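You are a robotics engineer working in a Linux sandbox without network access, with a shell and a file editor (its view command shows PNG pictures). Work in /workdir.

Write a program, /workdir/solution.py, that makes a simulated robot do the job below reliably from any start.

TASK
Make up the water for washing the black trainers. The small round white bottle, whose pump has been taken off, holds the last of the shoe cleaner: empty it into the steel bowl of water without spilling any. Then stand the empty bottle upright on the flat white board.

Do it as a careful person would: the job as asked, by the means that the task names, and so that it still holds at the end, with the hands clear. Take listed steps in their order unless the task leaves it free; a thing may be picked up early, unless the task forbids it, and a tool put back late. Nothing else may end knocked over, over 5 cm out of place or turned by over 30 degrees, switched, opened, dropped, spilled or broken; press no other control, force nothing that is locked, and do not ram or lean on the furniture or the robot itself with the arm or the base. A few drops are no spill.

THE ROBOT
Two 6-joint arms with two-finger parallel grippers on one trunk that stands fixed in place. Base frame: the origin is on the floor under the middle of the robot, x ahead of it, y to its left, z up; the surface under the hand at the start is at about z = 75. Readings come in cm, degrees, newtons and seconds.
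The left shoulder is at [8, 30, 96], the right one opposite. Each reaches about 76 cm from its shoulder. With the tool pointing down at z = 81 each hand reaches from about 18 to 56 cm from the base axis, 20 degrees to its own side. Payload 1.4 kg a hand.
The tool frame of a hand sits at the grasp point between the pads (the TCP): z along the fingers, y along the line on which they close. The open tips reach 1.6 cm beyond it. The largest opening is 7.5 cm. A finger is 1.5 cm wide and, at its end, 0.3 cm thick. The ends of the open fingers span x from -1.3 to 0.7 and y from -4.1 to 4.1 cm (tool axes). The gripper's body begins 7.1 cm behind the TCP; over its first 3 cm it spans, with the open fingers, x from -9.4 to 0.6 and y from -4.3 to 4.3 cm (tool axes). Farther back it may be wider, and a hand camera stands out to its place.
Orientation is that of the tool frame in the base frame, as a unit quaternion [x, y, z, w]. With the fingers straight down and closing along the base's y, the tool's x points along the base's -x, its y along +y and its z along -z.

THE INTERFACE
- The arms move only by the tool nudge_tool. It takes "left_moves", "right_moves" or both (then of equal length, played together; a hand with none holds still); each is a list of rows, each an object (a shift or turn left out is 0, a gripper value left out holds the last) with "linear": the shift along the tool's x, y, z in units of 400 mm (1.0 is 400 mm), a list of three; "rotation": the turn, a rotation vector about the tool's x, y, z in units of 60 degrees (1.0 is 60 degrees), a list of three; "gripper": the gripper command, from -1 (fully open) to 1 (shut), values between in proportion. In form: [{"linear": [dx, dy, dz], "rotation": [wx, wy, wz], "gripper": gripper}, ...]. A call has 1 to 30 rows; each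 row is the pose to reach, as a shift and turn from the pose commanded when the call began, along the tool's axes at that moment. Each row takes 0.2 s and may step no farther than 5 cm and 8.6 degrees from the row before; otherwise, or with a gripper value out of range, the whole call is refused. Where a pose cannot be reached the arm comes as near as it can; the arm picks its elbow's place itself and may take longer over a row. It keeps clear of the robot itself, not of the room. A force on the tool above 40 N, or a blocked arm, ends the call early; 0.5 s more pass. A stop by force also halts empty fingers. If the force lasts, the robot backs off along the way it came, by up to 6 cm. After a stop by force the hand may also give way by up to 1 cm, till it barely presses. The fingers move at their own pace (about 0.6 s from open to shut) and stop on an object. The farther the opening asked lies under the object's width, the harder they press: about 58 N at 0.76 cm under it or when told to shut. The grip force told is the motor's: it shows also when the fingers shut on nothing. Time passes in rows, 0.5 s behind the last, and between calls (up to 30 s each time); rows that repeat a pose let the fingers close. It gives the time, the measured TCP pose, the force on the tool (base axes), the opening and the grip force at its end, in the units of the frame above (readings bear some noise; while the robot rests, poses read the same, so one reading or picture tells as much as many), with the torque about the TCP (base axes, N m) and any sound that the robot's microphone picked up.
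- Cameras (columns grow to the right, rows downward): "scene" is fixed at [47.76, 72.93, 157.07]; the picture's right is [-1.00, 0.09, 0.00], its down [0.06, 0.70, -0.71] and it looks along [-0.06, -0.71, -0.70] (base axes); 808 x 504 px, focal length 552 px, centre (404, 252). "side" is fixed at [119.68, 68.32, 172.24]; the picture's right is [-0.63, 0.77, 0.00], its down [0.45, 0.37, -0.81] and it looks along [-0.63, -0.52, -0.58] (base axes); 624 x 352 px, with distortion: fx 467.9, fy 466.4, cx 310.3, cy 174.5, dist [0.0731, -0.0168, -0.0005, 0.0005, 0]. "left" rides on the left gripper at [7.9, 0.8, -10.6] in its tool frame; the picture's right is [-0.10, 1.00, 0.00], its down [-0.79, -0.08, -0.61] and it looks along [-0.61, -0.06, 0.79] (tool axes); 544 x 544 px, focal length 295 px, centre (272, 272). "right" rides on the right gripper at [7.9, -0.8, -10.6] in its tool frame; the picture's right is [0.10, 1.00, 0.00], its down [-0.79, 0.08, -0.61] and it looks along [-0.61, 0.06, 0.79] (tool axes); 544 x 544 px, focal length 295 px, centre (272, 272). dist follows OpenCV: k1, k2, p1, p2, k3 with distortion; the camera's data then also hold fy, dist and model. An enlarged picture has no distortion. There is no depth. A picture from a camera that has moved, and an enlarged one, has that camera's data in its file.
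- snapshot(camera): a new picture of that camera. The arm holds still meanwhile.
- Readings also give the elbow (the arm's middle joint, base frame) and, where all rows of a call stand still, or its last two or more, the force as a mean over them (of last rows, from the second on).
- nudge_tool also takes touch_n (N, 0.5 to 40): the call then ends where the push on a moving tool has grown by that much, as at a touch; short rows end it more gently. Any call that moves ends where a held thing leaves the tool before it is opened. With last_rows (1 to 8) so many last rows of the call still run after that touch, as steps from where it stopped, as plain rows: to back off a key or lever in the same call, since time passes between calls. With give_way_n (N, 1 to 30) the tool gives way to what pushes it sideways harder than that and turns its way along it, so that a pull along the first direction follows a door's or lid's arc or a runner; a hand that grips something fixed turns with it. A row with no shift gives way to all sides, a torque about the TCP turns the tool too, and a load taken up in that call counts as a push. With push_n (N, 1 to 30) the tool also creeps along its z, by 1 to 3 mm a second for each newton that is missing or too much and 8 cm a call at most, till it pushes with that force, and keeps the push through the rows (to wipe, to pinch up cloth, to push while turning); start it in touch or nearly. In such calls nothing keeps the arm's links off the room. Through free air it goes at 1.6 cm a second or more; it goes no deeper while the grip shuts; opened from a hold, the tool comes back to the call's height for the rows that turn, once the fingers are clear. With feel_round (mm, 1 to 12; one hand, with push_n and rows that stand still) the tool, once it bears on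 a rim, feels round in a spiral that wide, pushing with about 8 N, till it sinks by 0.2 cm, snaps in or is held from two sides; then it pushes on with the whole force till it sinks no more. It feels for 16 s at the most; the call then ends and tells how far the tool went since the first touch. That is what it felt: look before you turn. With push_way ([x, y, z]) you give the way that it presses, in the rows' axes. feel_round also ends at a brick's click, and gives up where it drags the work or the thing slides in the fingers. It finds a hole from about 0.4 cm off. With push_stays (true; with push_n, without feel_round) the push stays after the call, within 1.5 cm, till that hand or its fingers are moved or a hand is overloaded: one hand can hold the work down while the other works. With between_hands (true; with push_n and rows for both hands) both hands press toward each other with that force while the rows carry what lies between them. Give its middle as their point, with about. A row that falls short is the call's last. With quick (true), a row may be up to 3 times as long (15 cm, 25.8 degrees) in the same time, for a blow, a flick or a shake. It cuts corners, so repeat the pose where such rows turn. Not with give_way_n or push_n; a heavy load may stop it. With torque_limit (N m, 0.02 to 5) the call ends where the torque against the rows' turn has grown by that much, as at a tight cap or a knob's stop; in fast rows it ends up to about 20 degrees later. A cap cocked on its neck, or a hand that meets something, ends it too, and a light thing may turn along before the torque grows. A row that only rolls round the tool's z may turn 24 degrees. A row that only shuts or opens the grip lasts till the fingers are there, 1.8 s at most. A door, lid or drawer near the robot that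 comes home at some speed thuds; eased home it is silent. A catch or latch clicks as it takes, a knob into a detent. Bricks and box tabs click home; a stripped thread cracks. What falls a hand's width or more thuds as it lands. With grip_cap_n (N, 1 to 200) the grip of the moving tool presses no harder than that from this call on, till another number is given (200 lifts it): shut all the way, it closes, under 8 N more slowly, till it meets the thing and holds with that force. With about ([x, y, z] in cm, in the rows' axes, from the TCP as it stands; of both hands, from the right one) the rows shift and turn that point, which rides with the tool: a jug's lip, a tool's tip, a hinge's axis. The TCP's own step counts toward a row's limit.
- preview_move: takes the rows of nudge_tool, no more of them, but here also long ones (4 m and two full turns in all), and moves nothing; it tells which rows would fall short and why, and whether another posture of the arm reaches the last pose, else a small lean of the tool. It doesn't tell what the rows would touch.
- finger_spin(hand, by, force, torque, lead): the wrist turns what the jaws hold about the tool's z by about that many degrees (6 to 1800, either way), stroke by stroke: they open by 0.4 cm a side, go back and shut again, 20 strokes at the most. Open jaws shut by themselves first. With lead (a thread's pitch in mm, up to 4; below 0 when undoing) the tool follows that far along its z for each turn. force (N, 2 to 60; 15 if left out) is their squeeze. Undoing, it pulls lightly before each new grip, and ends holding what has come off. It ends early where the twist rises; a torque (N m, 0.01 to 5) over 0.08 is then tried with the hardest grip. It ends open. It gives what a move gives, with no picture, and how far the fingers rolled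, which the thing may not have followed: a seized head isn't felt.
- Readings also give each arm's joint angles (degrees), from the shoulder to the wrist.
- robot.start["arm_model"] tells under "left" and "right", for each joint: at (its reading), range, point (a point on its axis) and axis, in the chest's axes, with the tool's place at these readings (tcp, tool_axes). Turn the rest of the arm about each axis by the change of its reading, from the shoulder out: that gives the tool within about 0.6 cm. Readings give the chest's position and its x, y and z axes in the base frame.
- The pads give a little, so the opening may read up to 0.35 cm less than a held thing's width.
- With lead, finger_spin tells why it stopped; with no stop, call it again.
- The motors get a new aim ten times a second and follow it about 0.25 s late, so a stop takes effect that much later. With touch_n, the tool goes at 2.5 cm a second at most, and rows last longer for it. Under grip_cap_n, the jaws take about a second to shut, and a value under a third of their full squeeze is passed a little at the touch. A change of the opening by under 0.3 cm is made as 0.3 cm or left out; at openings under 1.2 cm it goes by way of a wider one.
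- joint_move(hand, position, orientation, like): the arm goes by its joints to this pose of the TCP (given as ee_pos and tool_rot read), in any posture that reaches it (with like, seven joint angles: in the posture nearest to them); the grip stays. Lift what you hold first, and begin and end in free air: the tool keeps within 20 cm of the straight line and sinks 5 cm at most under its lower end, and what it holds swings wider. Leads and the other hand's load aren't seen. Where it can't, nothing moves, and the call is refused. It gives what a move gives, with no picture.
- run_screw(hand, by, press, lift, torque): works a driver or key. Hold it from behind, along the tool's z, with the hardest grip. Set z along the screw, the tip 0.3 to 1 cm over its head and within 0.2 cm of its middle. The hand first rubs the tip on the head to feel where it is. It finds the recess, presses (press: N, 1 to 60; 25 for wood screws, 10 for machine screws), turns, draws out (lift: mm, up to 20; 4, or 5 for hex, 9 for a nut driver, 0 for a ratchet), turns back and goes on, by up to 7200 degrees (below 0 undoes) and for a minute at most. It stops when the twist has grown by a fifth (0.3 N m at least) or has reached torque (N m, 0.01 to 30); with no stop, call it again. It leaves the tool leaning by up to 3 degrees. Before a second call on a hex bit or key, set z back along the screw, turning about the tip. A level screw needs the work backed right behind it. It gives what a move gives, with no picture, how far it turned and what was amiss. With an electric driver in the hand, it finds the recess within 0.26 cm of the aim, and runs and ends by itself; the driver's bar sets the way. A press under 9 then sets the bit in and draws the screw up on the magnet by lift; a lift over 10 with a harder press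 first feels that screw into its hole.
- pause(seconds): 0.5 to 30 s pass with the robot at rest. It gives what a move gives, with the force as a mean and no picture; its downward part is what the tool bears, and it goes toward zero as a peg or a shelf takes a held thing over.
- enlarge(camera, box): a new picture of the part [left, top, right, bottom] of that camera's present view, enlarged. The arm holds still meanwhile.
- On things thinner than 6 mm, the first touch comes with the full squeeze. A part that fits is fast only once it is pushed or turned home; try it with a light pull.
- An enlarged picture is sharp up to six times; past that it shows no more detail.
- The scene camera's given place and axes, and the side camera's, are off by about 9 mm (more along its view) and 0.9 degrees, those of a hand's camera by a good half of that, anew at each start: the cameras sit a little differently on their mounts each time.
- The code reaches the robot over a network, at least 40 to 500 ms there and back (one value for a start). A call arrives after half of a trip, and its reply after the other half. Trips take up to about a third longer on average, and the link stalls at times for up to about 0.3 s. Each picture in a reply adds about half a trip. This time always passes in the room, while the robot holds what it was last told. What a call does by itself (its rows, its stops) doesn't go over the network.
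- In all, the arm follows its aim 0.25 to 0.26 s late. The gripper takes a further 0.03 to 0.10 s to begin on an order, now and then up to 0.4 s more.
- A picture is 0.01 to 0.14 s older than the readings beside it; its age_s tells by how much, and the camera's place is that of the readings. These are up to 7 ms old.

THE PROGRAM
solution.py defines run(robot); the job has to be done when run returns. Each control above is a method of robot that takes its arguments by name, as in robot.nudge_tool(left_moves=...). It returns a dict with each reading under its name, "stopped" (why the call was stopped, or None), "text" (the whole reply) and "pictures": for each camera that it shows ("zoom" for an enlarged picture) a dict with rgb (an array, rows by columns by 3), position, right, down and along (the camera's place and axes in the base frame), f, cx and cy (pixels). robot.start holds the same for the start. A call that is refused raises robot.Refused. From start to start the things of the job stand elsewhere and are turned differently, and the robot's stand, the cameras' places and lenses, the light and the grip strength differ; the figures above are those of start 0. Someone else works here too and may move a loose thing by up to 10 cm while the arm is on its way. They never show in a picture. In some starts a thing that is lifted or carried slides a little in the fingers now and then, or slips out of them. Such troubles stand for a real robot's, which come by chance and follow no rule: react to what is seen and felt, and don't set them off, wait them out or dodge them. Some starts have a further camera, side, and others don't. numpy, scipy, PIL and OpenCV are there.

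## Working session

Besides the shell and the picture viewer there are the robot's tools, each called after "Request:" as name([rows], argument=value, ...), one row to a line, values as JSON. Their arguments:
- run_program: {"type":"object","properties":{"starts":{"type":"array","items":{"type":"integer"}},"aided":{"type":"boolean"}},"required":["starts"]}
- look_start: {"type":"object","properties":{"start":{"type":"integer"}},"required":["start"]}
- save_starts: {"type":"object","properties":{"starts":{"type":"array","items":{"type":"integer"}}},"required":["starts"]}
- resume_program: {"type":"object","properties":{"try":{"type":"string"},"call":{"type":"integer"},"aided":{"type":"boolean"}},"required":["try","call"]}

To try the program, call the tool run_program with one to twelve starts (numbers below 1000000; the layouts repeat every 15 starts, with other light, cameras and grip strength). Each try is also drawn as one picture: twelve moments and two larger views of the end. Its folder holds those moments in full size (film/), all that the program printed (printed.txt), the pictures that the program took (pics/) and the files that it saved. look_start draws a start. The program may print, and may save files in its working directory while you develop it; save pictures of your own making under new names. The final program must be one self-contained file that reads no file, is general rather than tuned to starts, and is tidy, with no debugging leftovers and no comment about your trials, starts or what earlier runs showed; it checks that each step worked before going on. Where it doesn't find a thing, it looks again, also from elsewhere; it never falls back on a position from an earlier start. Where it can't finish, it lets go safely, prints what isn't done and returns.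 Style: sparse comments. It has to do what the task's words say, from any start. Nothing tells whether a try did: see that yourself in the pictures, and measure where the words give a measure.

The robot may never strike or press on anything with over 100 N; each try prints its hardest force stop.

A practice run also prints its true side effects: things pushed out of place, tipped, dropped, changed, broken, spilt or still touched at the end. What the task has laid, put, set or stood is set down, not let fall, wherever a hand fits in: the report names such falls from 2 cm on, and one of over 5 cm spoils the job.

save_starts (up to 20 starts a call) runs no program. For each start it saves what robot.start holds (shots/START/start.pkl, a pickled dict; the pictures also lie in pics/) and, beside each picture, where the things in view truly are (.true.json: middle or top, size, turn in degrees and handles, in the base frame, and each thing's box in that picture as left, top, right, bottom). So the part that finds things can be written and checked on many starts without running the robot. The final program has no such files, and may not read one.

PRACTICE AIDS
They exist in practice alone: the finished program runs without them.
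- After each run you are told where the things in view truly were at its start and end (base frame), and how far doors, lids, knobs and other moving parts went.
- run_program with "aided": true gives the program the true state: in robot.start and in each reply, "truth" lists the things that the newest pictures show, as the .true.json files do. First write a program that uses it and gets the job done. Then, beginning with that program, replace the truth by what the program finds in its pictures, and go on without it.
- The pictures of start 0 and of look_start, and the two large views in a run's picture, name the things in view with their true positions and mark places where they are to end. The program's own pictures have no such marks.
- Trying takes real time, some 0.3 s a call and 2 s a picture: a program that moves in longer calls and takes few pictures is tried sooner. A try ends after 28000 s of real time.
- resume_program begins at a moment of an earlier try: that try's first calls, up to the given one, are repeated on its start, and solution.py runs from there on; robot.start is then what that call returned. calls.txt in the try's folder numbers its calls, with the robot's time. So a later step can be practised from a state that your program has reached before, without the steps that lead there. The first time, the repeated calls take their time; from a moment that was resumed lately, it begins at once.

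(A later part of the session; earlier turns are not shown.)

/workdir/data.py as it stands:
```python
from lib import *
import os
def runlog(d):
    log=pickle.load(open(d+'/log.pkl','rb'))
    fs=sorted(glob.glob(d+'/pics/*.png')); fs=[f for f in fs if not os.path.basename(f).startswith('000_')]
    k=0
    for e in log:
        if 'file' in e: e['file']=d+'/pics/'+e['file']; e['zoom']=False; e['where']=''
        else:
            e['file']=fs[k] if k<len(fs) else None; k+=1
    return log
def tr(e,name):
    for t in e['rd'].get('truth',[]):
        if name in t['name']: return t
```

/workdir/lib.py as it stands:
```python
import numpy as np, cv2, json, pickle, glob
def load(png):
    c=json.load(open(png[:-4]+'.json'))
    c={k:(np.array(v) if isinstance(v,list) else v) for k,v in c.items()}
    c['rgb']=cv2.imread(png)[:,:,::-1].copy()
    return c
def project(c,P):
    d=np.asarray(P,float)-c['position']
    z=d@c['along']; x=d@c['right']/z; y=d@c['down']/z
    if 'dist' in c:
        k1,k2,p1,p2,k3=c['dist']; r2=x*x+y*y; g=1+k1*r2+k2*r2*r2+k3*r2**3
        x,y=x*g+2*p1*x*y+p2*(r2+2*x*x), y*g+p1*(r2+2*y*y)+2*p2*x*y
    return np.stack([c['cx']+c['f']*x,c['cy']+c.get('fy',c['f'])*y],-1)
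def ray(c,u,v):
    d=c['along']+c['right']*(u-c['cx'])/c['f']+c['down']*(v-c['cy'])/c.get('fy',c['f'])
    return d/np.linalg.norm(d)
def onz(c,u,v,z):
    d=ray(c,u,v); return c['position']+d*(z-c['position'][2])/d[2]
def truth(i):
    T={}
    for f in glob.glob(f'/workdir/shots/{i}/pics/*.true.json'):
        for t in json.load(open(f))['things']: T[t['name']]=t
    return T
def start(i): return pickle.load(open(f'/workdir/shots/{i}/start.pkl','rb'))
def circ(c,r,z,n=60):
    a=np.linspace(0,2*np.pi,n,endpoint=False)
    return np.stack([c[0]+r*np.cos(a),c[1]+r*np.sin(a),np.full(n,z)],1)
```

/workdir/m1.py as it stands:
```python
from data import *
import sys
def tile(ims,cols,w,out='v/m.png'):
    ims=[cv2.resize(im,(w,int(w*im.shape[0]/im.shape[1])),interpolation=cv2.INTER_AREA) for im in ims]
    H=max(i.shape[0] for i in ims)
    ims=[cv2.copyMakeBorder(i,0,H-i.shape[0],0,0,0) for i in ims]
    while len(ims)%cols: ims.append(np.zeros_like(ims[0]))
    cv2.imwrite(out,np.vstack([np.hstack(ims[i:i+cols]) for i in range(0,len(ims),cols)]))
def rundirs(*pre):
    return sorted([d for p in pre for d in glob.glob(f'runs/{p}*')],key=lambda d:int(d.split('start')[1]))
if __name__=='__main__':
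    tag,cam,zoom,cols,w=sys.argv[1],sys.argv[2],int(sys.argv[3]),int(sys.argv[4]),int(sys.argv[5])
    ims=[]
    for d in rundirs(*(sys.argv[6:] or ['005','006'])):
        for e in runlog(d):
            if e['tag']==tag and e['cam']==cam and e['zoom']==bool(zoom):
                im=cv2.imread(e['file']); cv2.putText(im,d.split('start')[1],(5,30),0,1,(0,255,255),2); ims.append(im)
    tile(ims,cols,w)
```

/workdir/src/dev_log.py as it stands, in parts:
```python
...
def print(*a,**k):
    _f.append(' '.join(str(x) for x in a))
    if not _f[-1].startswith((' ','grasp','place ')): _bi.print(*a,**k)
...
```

View /workdir/v/m.png

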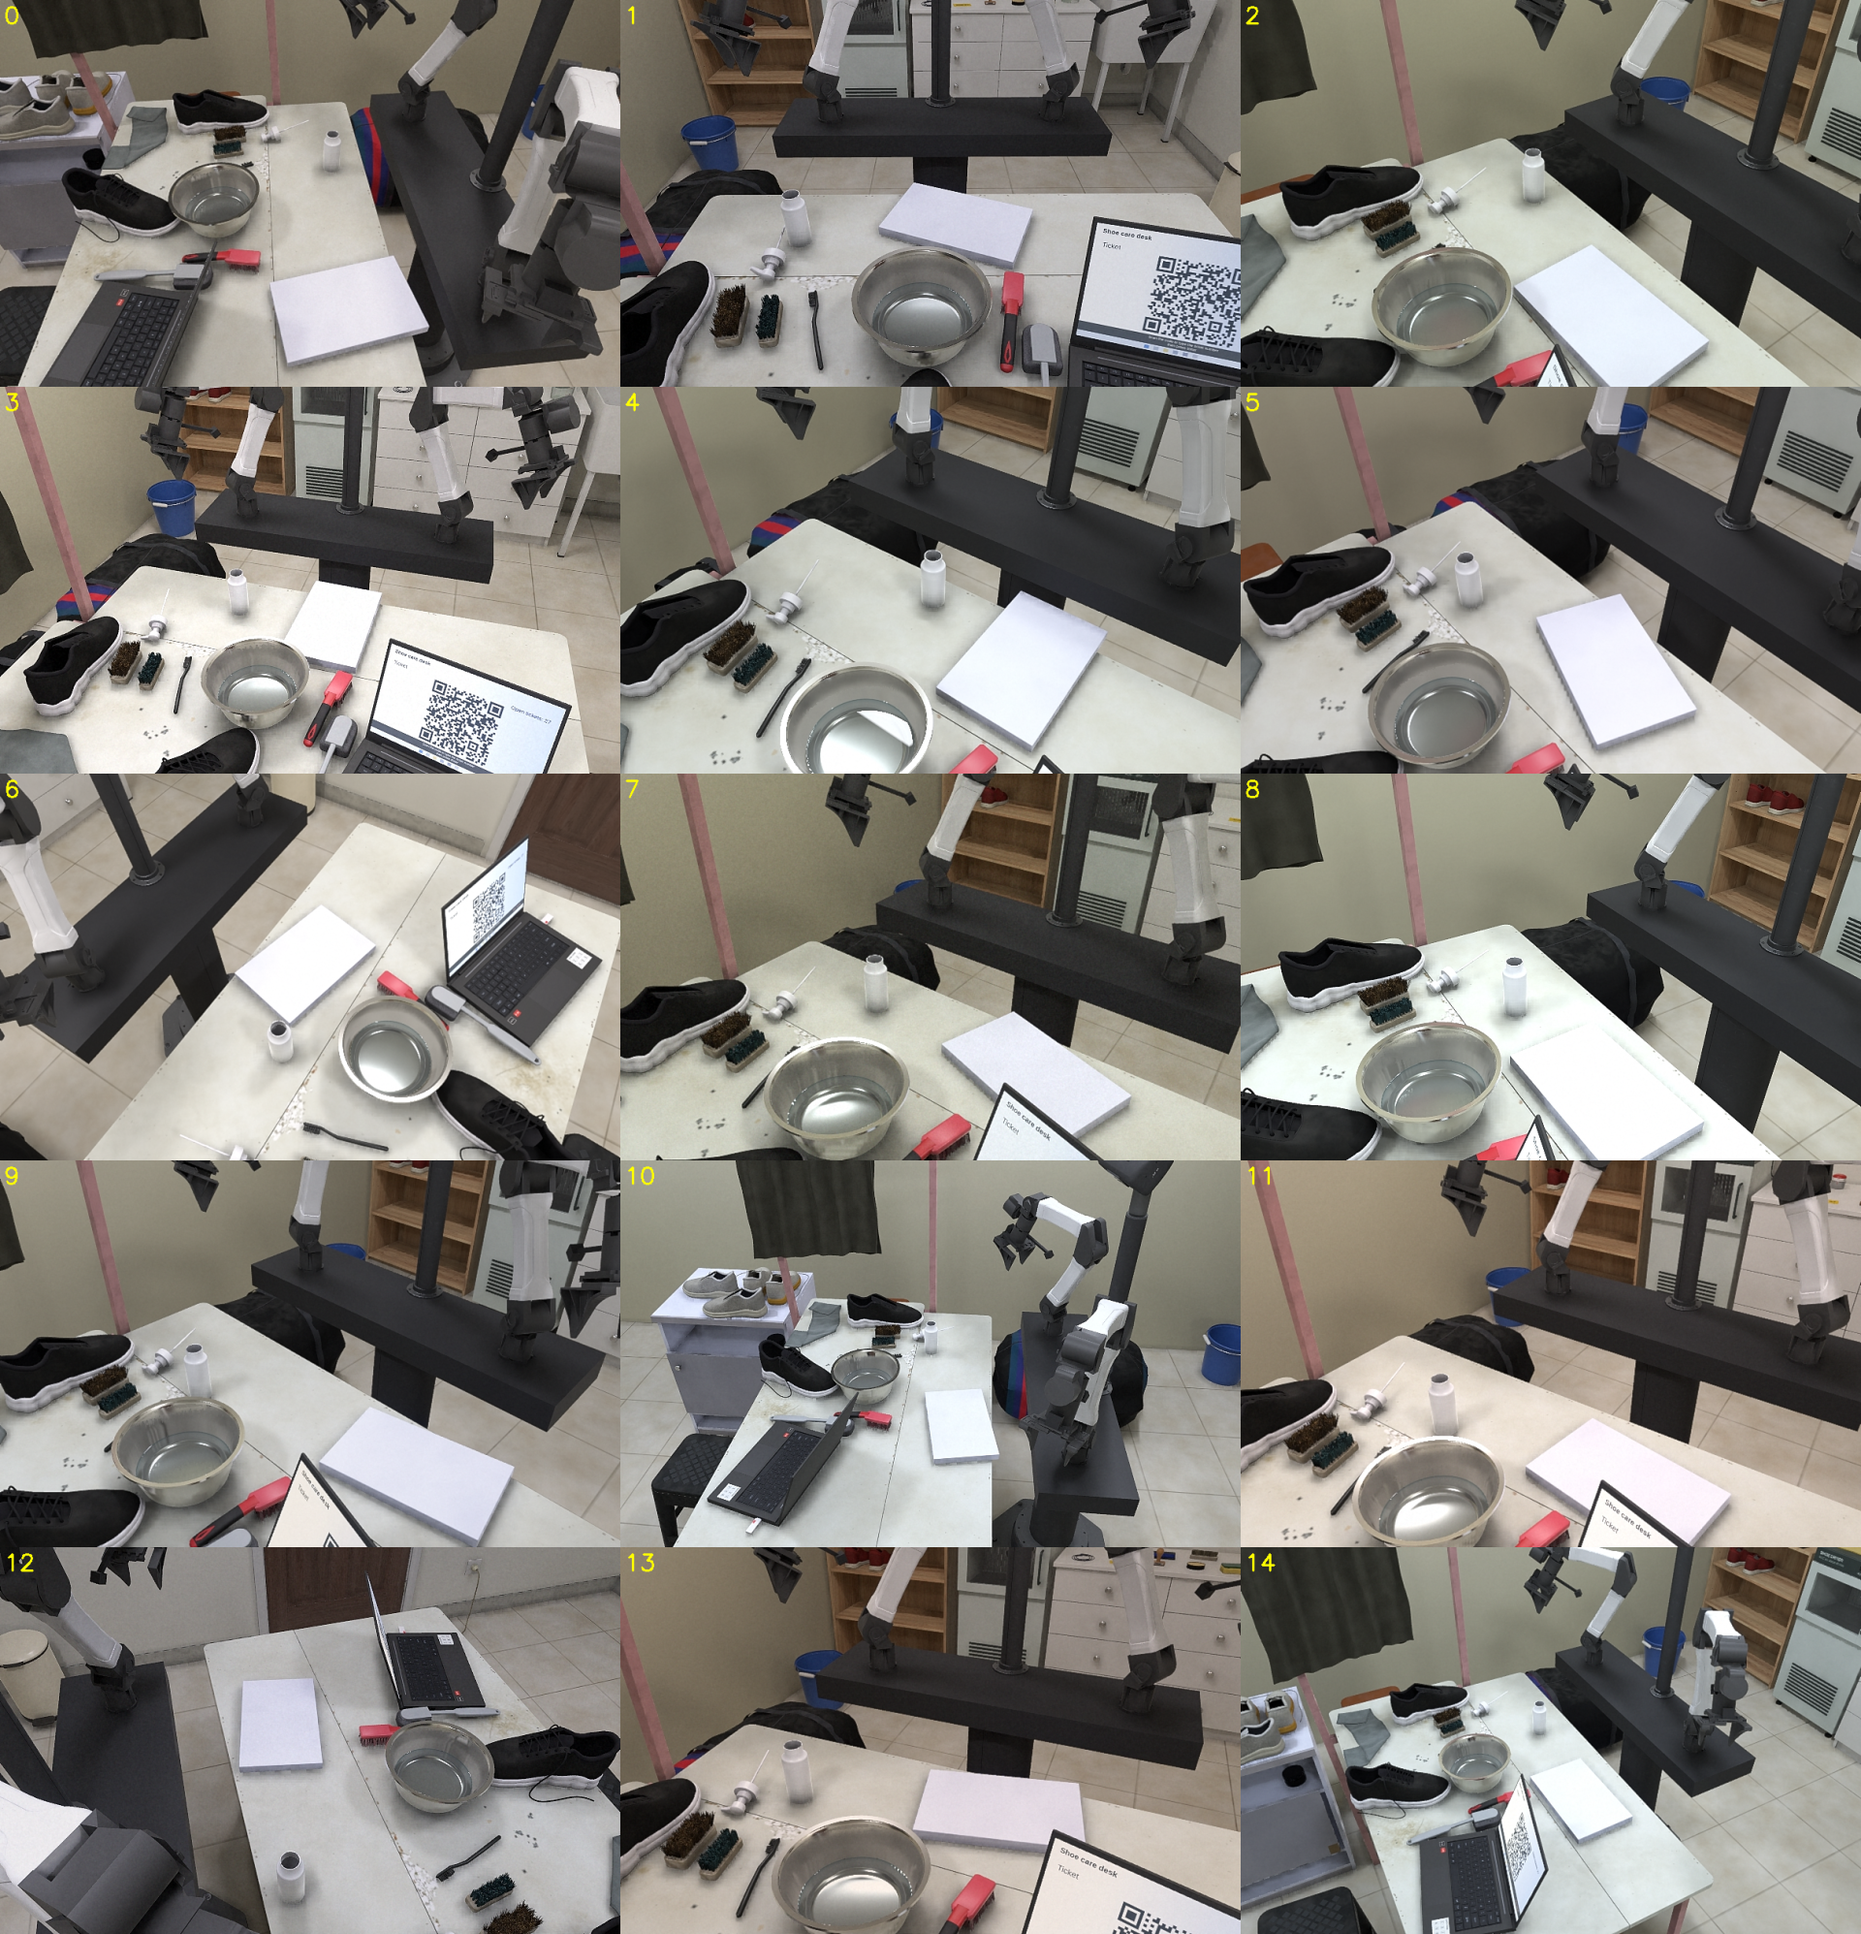

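```bash
cd /workdir && python m1.py hover right 0 5 380 && cp v/m.png v/m2.png && python m1.py preplace right 0 5 380
```

```text
(no output)
```

View /workdir/v/m2.png

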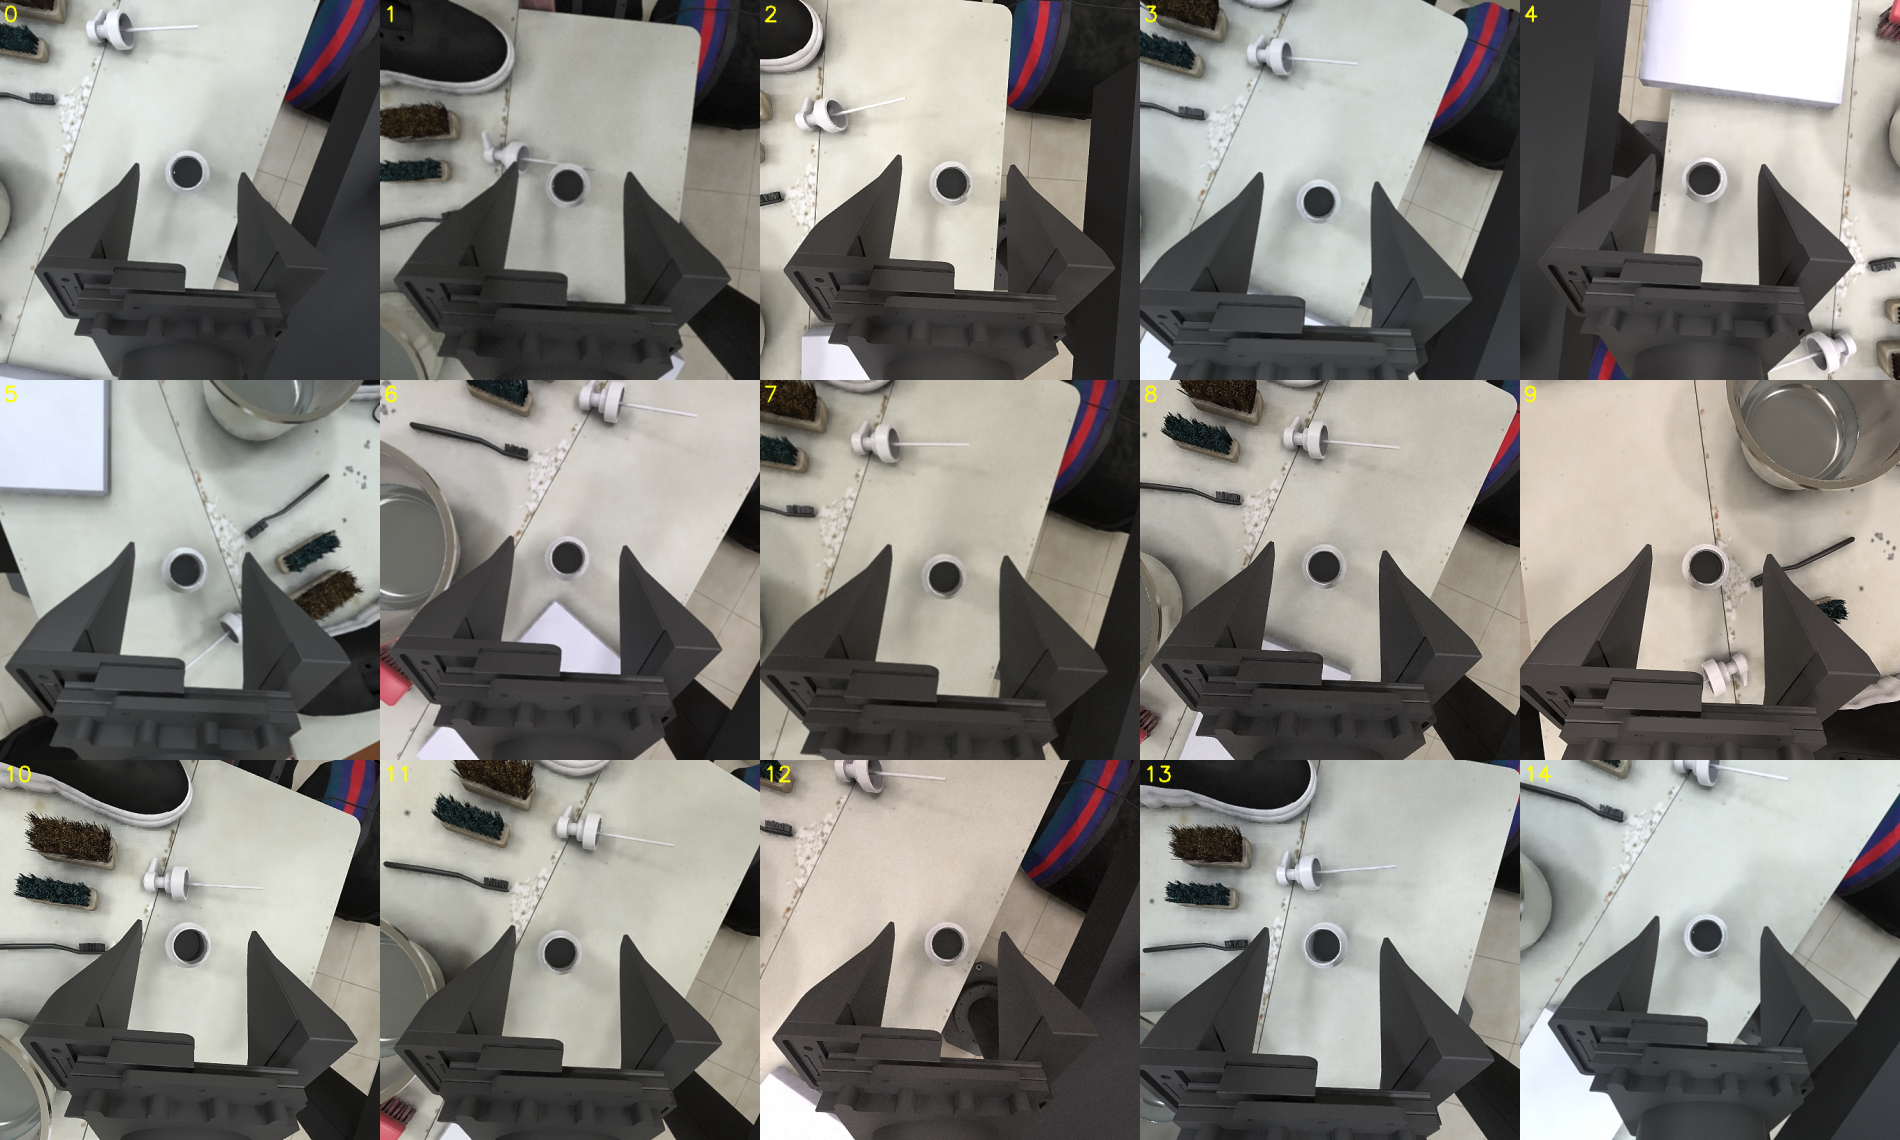

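View /workdir/v/m.png

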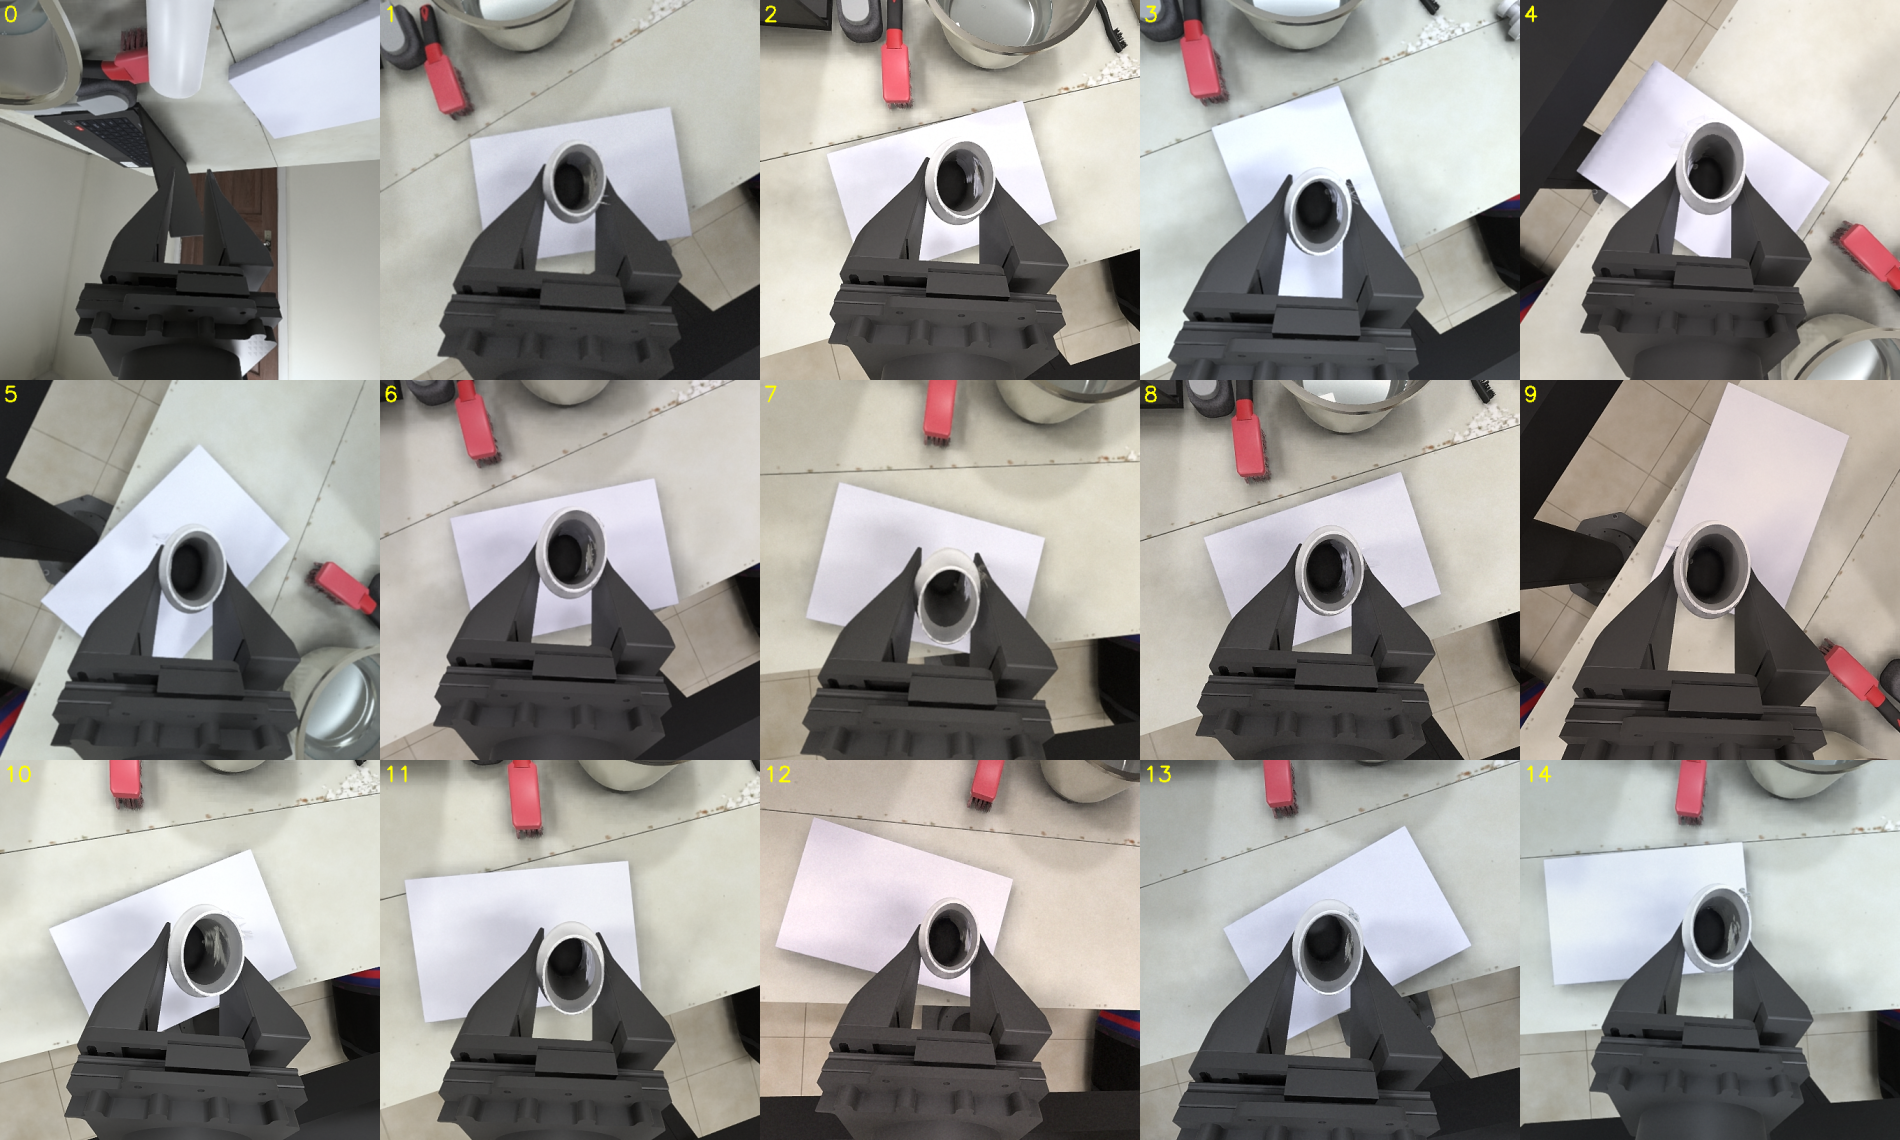

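```bash
cd /workdir && python - <<'E'
from data import *
import collections
c=collections.Counter()
for i in range(20):
    s=start(i)
    print(i,[(k,p['rgb'].shape[:2],round(p['f']),p.get('model'),np.round(p['position']).astype(int).tolist() if k in('scene','side') else '') for k,p in s['pictures'].items()])
print(start(0)['pictures']['side'].keys(), {k:v for k,v in start(0)['pictures']['side'].items() if k!='rgb'})
print(json.dumps(truth(0)))
E
python m1.py survey scene 1 5 380
```

```text
0 [('scene', (504, 808), 552, None, [48, 73, 157]), ('right', (544, 544), 295, None, ''), ('left', (544, 544), 295, None, ''), ('side', (352, 624), 468, 'radial', [120, 68, 172])]
1 [('scene', (504, 808), 595, None, [120, -3, 139]), ('right', (544, 544), 295, None, ''), ('left', (544, 544), 295, None, ''), ('side', (352, 624), 468, 'radial', [121, 70, 156])]
2 [('scene', (504, 808), 692, None, [87, 55, 148]), ('right', (544, 544), 295, None, ''), ('left', (544, 544), 295, None, ''), ('side', (352, 624), 468, 'radial', [124, 104, 190])]
3 [('scene', (504, 808), 692, None, [142, 28, 165]), ('right', (544, 544), 295, None, ''), ('left', (544, 544), 295, None, ''), ('side', (352, 624), 468, 'radial', [80, 61, 145])]
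4 [('scene', (504, 808), 692, None, [93, 35, 153]), ('right', (544, 544), 295, None, ''), ('left', (544, 544), 295, None, ''), ('side', (352, 624), 468, 'radial', [115, -51, 176])]
5 [('scene', (504, 808), 692, None, [87, 43, 159]), ('right', (544, 544), 295, None, ''), ('left', (544, 544), 295, None, ''), ('side', (352, 624), 364, 'radial', [25, 47, 165])]
6 [('scene', (504, 808), 574, None, [72, -48, 165]), ('right', (544, 544), 295, None, ''), ('left', (544, 544), 295, None, ''), ('side', (352, 624), 468, 'radial', [82, 40, 166])]
7 [('scene', (504, 808), 692, None, [110, 44, 143]), ('right', (544, 544), 295, None, ''), ('left', (544, 544), 295, None, ''), ('side', (352, 624), 468, 'radial', [187, -25, 180])]
8 [('scene', (504, 808), 692, None, [91, 58, 143]), ('right', (544, 544), 295, None, ''), ('left', (544, 544), 295, None, ''), ('side', (352, 624), 468, 'radial', [150, 21, 162])]
9 [('scene', (504, 808), 692, None, [100, 65, 149]), ('right', (544, 544), 295, None, ''), ('left', (544, 544), 295, None, ''), ('side', (352, 624), 468, 'radial', [-56, 105, 189])]
10 [('scene', (504, 808), 692, None, [35, 131, 188]), ('right', (544, 544), 295, None, ''), ('left', (544, 544), 295, None, ''), ('side', (352, 624), 468, 'radial', [141, 96, 188])]
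11 [('scene', (504, 808), 692, None, [114, 39, 144]), ('right', (544, 544), 295, None, ''), ('left', (544, 544), 295, None, ''), ('side', (352, 624), 468, 'radial', [76, 99, 163])]
12 [('scene', (504, 808), 606, None, [24, -58, 159]), ('right', (544, 544), 295, None, ''), ('left', (544, 544), 295, None, ''), ('side', (352, 624), 355, 'radial', [107, -14, 159])]
13 [('scene', (504, 808), 692, None, [116, 27, 140]), ('right', (544, 544), 295, None, ''), ('left', (544, 544), 295, None, ''), ('side', (352, 624), 468, 'radial', [187, -3, 176])]
14 [('scene', (504, 808), 692, None, [108, 123, 193]), ('right', (544, 544), 295, None, ''), ('left', (544, 544), 295, None, ''), ('side', (352, 624), 408, 'radial', [118, -1, 150])]
15 [('scene', (504, 808), 641, None, [22, -58, 162]), ('right', (544, 544), 295, None, ''), ('left', (544, 544), 295, None, ''), ('side', (352, 624), 364, 'radial', [103, -15, 162])]
16 [('scene', (504, 808), 692, None, [106, 32, 147]), ('right', (544, 544), 295, None, ''), ('left', (544, 544), 295, None, ''), ('side', (352, 624), 468, 'radial', [125, 100, 191])]
17 [('scene', (504, 808), 692, None, [97, 81, 170]), ('right', (544, 544), 295, None, ''), ('left', (544, 544), 295, None, ''), ('side', (352, 624), 468, 'radial', [136, 143, 223])]
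18 [('scene', (504, 808), 692, None, [140, 36, 163]), ('right', (544, 544), 295, None, ''), ('left', (544, 544), 295, None, ''), ('side', (352, 624), 468, 'radial', [211, 63, 211])]
19 [('scene', (504, 808), 692, None, [67, 48, 162]), ('right', (544, 544), 295, None, ''), ('left', (544, 544), 295, None, ''), ('side', (352, 624), 341, 'radial', [95, -7, 162])]
dict_keys(['position', 'right', 'down', 'along', 'f', 'cx', 'cy', 'fy', 'dist', 'model', 'age_s', 'rgb']) {'position': array([119.68,  68.32, 172.24]), 'right': array([-0.633 ,  0.7742,  0.    ]), 'down': array([ 0.4501,  0.368 , -0.8136]), 'along': array([-0.6299, -0.515 , -0.5814]), 'f': 467.9, 'cx': 310.3, 'cy': 174.5, 'fy': 466.4, 'dist': array([ 0.0731, -0.0168, -0.0005,  0.0005,  0.    ]), 'model': 'radial', 'age_s': 0.025}
{"foam cleaner bottle": {"name": "foam cleaner bottle", "centre": [31.7, -21.3, 81.2], "size": [4.9, 4.9, 12.4], "yaw": 50.0, "tilt": 0, "foot_top_z": [75.0, 87.3]}, "steel bowl": {"name": "steel bowl", "centre": [63.7, -4.4, 79.8], "size": [22.6, 22.3, 9.6], "yaw": 90.0, "tilt": 0, "foot_top_z": [75.0, 84.6], "box": [0, 332, 111, 471]}, "white shelf board": {"name": "white shelf board", "centre": [34.9, 25.9, 76.1], "size": [30.0, 19.0, 2.2], "yaw": -171.0, "tilt": 0, "foot_top_z": [75.0, 77.2], "box": [0, 0, 365, 291]}, "pump collar": {"name": "pump collar", "centre": [43.1, -38.0, 78.4], "size": [4.4, 4.4, 13.2], "yaw": 142.0, "tilt": 103, "foot_top_z": [74.2, 82.6]}, "foam cleaner pump": {"name": "foam cleaner pump", "centre": [51.2, -36.8, 76.3], "handles": [[52.2, -36.1, 76.2]], "moves": "slides", "axis": [-0.95, -0.2, 0.23], "now": -0.0, "shut_open": [0.0, 1.3]}, "stiff nylon shoe brush": {"name": "stiff nylon shoe brush", "centre": [62.5, -30.8, 76.8], "size": [3.1, 9.2, 3.6], "yaw":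 99.0, "tilt": 0, "foot_top_z": [75.0, 78.6]}, "horsehair shoe brush": {"name": "horsehair shoe brush", "centre": [62.1, -37.6, 77.2], "size": [4.1, 9.8, 4.4], "yaw": 99.0, "tilt": 0, "foot_top_z": [75.0, 79.4]}, "narrow detail brush": {"name": "narrow detail brush", "centre": [63.2, -22.7, 75.5], "size": [1.6, 17.2, 1.0], "yaw": 107.0, "tilt": 0, "foot_top_z": [75.0, 76.0]}, "laptop lid": {"name": "laptop lid", "centre": [67.8, 36.8, 86.6], "handles": [[64.1, 37.8, 96.7]], "moves": "turns", "axis": [-0.27, -0.96, 0.0], "pivot": [71.9, 35.7, 76.6], "now": 111.0, "shut_open": [0.0, 111.0], "box": [222, 374, 544, 544]}, "red sole brush": {"name": "red sole brush", "centre": [62.6, 10.9, 77.0], "size": [3.7, 19.2, 4.0], "yaw": 78.0, "tilt": 0, "foot_top_z": [75.0, 79.0], "box": [113, 302, 139, 327]}, "tongue of the black left trainer": {"name": "tongue of the black left trainer", "centre": [64.8, -48.1, 83.8], "handles": [[69.3, -47.5, 86.8]], "moves": "turns", "axis": [0.14, -0.99, 0.0], "pivot": [59.8, -48.8, 81.4], "now": -0.0, "shut_open": [0.0, 50.0]}, "black left trainer": {"name": "black left trainer", "centre": [64.6, -47.9, 81.1], "size": [11.2, 30.5, 12.2], "yaw": 98.0, "tilt": 0, "foot_top_z": [75.0, 87.2]}, "laptop esc key": {"name": "laptop esc key", "centre": [71.9, 22.0, 76.5], "handles": [[71.9, 22.0, 76.6]], "moves": "slides", "axis": [0.0, 0.0, -1.0], "now": -0.0, "shut_open": [0.0, 0.2]}, "laptop f one key": {"name": "laptop f one key", "centre": [72.4, 23.8, 76.5], "handles": [[72.4, 23.8, 76.6]], "moves": "slides", "axis": [0.0, 0.0, -1.0], "now": -0.0, "shut_open": [0.0, 0.2]}, "laptop f two key": {"name": "laptop f two key", "centre": [72.9, 25.6, 76.5], "handles": [[72.9, 25.6, 76.6]], "moves": "slides", "axis": [0.0, 0.0, -1.0], "now": -0.0, "shut_open":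 [0.0, 0.2]}, "laptop f three key": {"name": "laptop f three key", "centre": [73.4, 27.4, 76.5], "handles": [[73.4, 27.4, 76.6]], "moves": "slides", "axis": [0.0, 0.0, -1.0], "now": -0.0, "shut_open": [0.0, 0.2]}}
```

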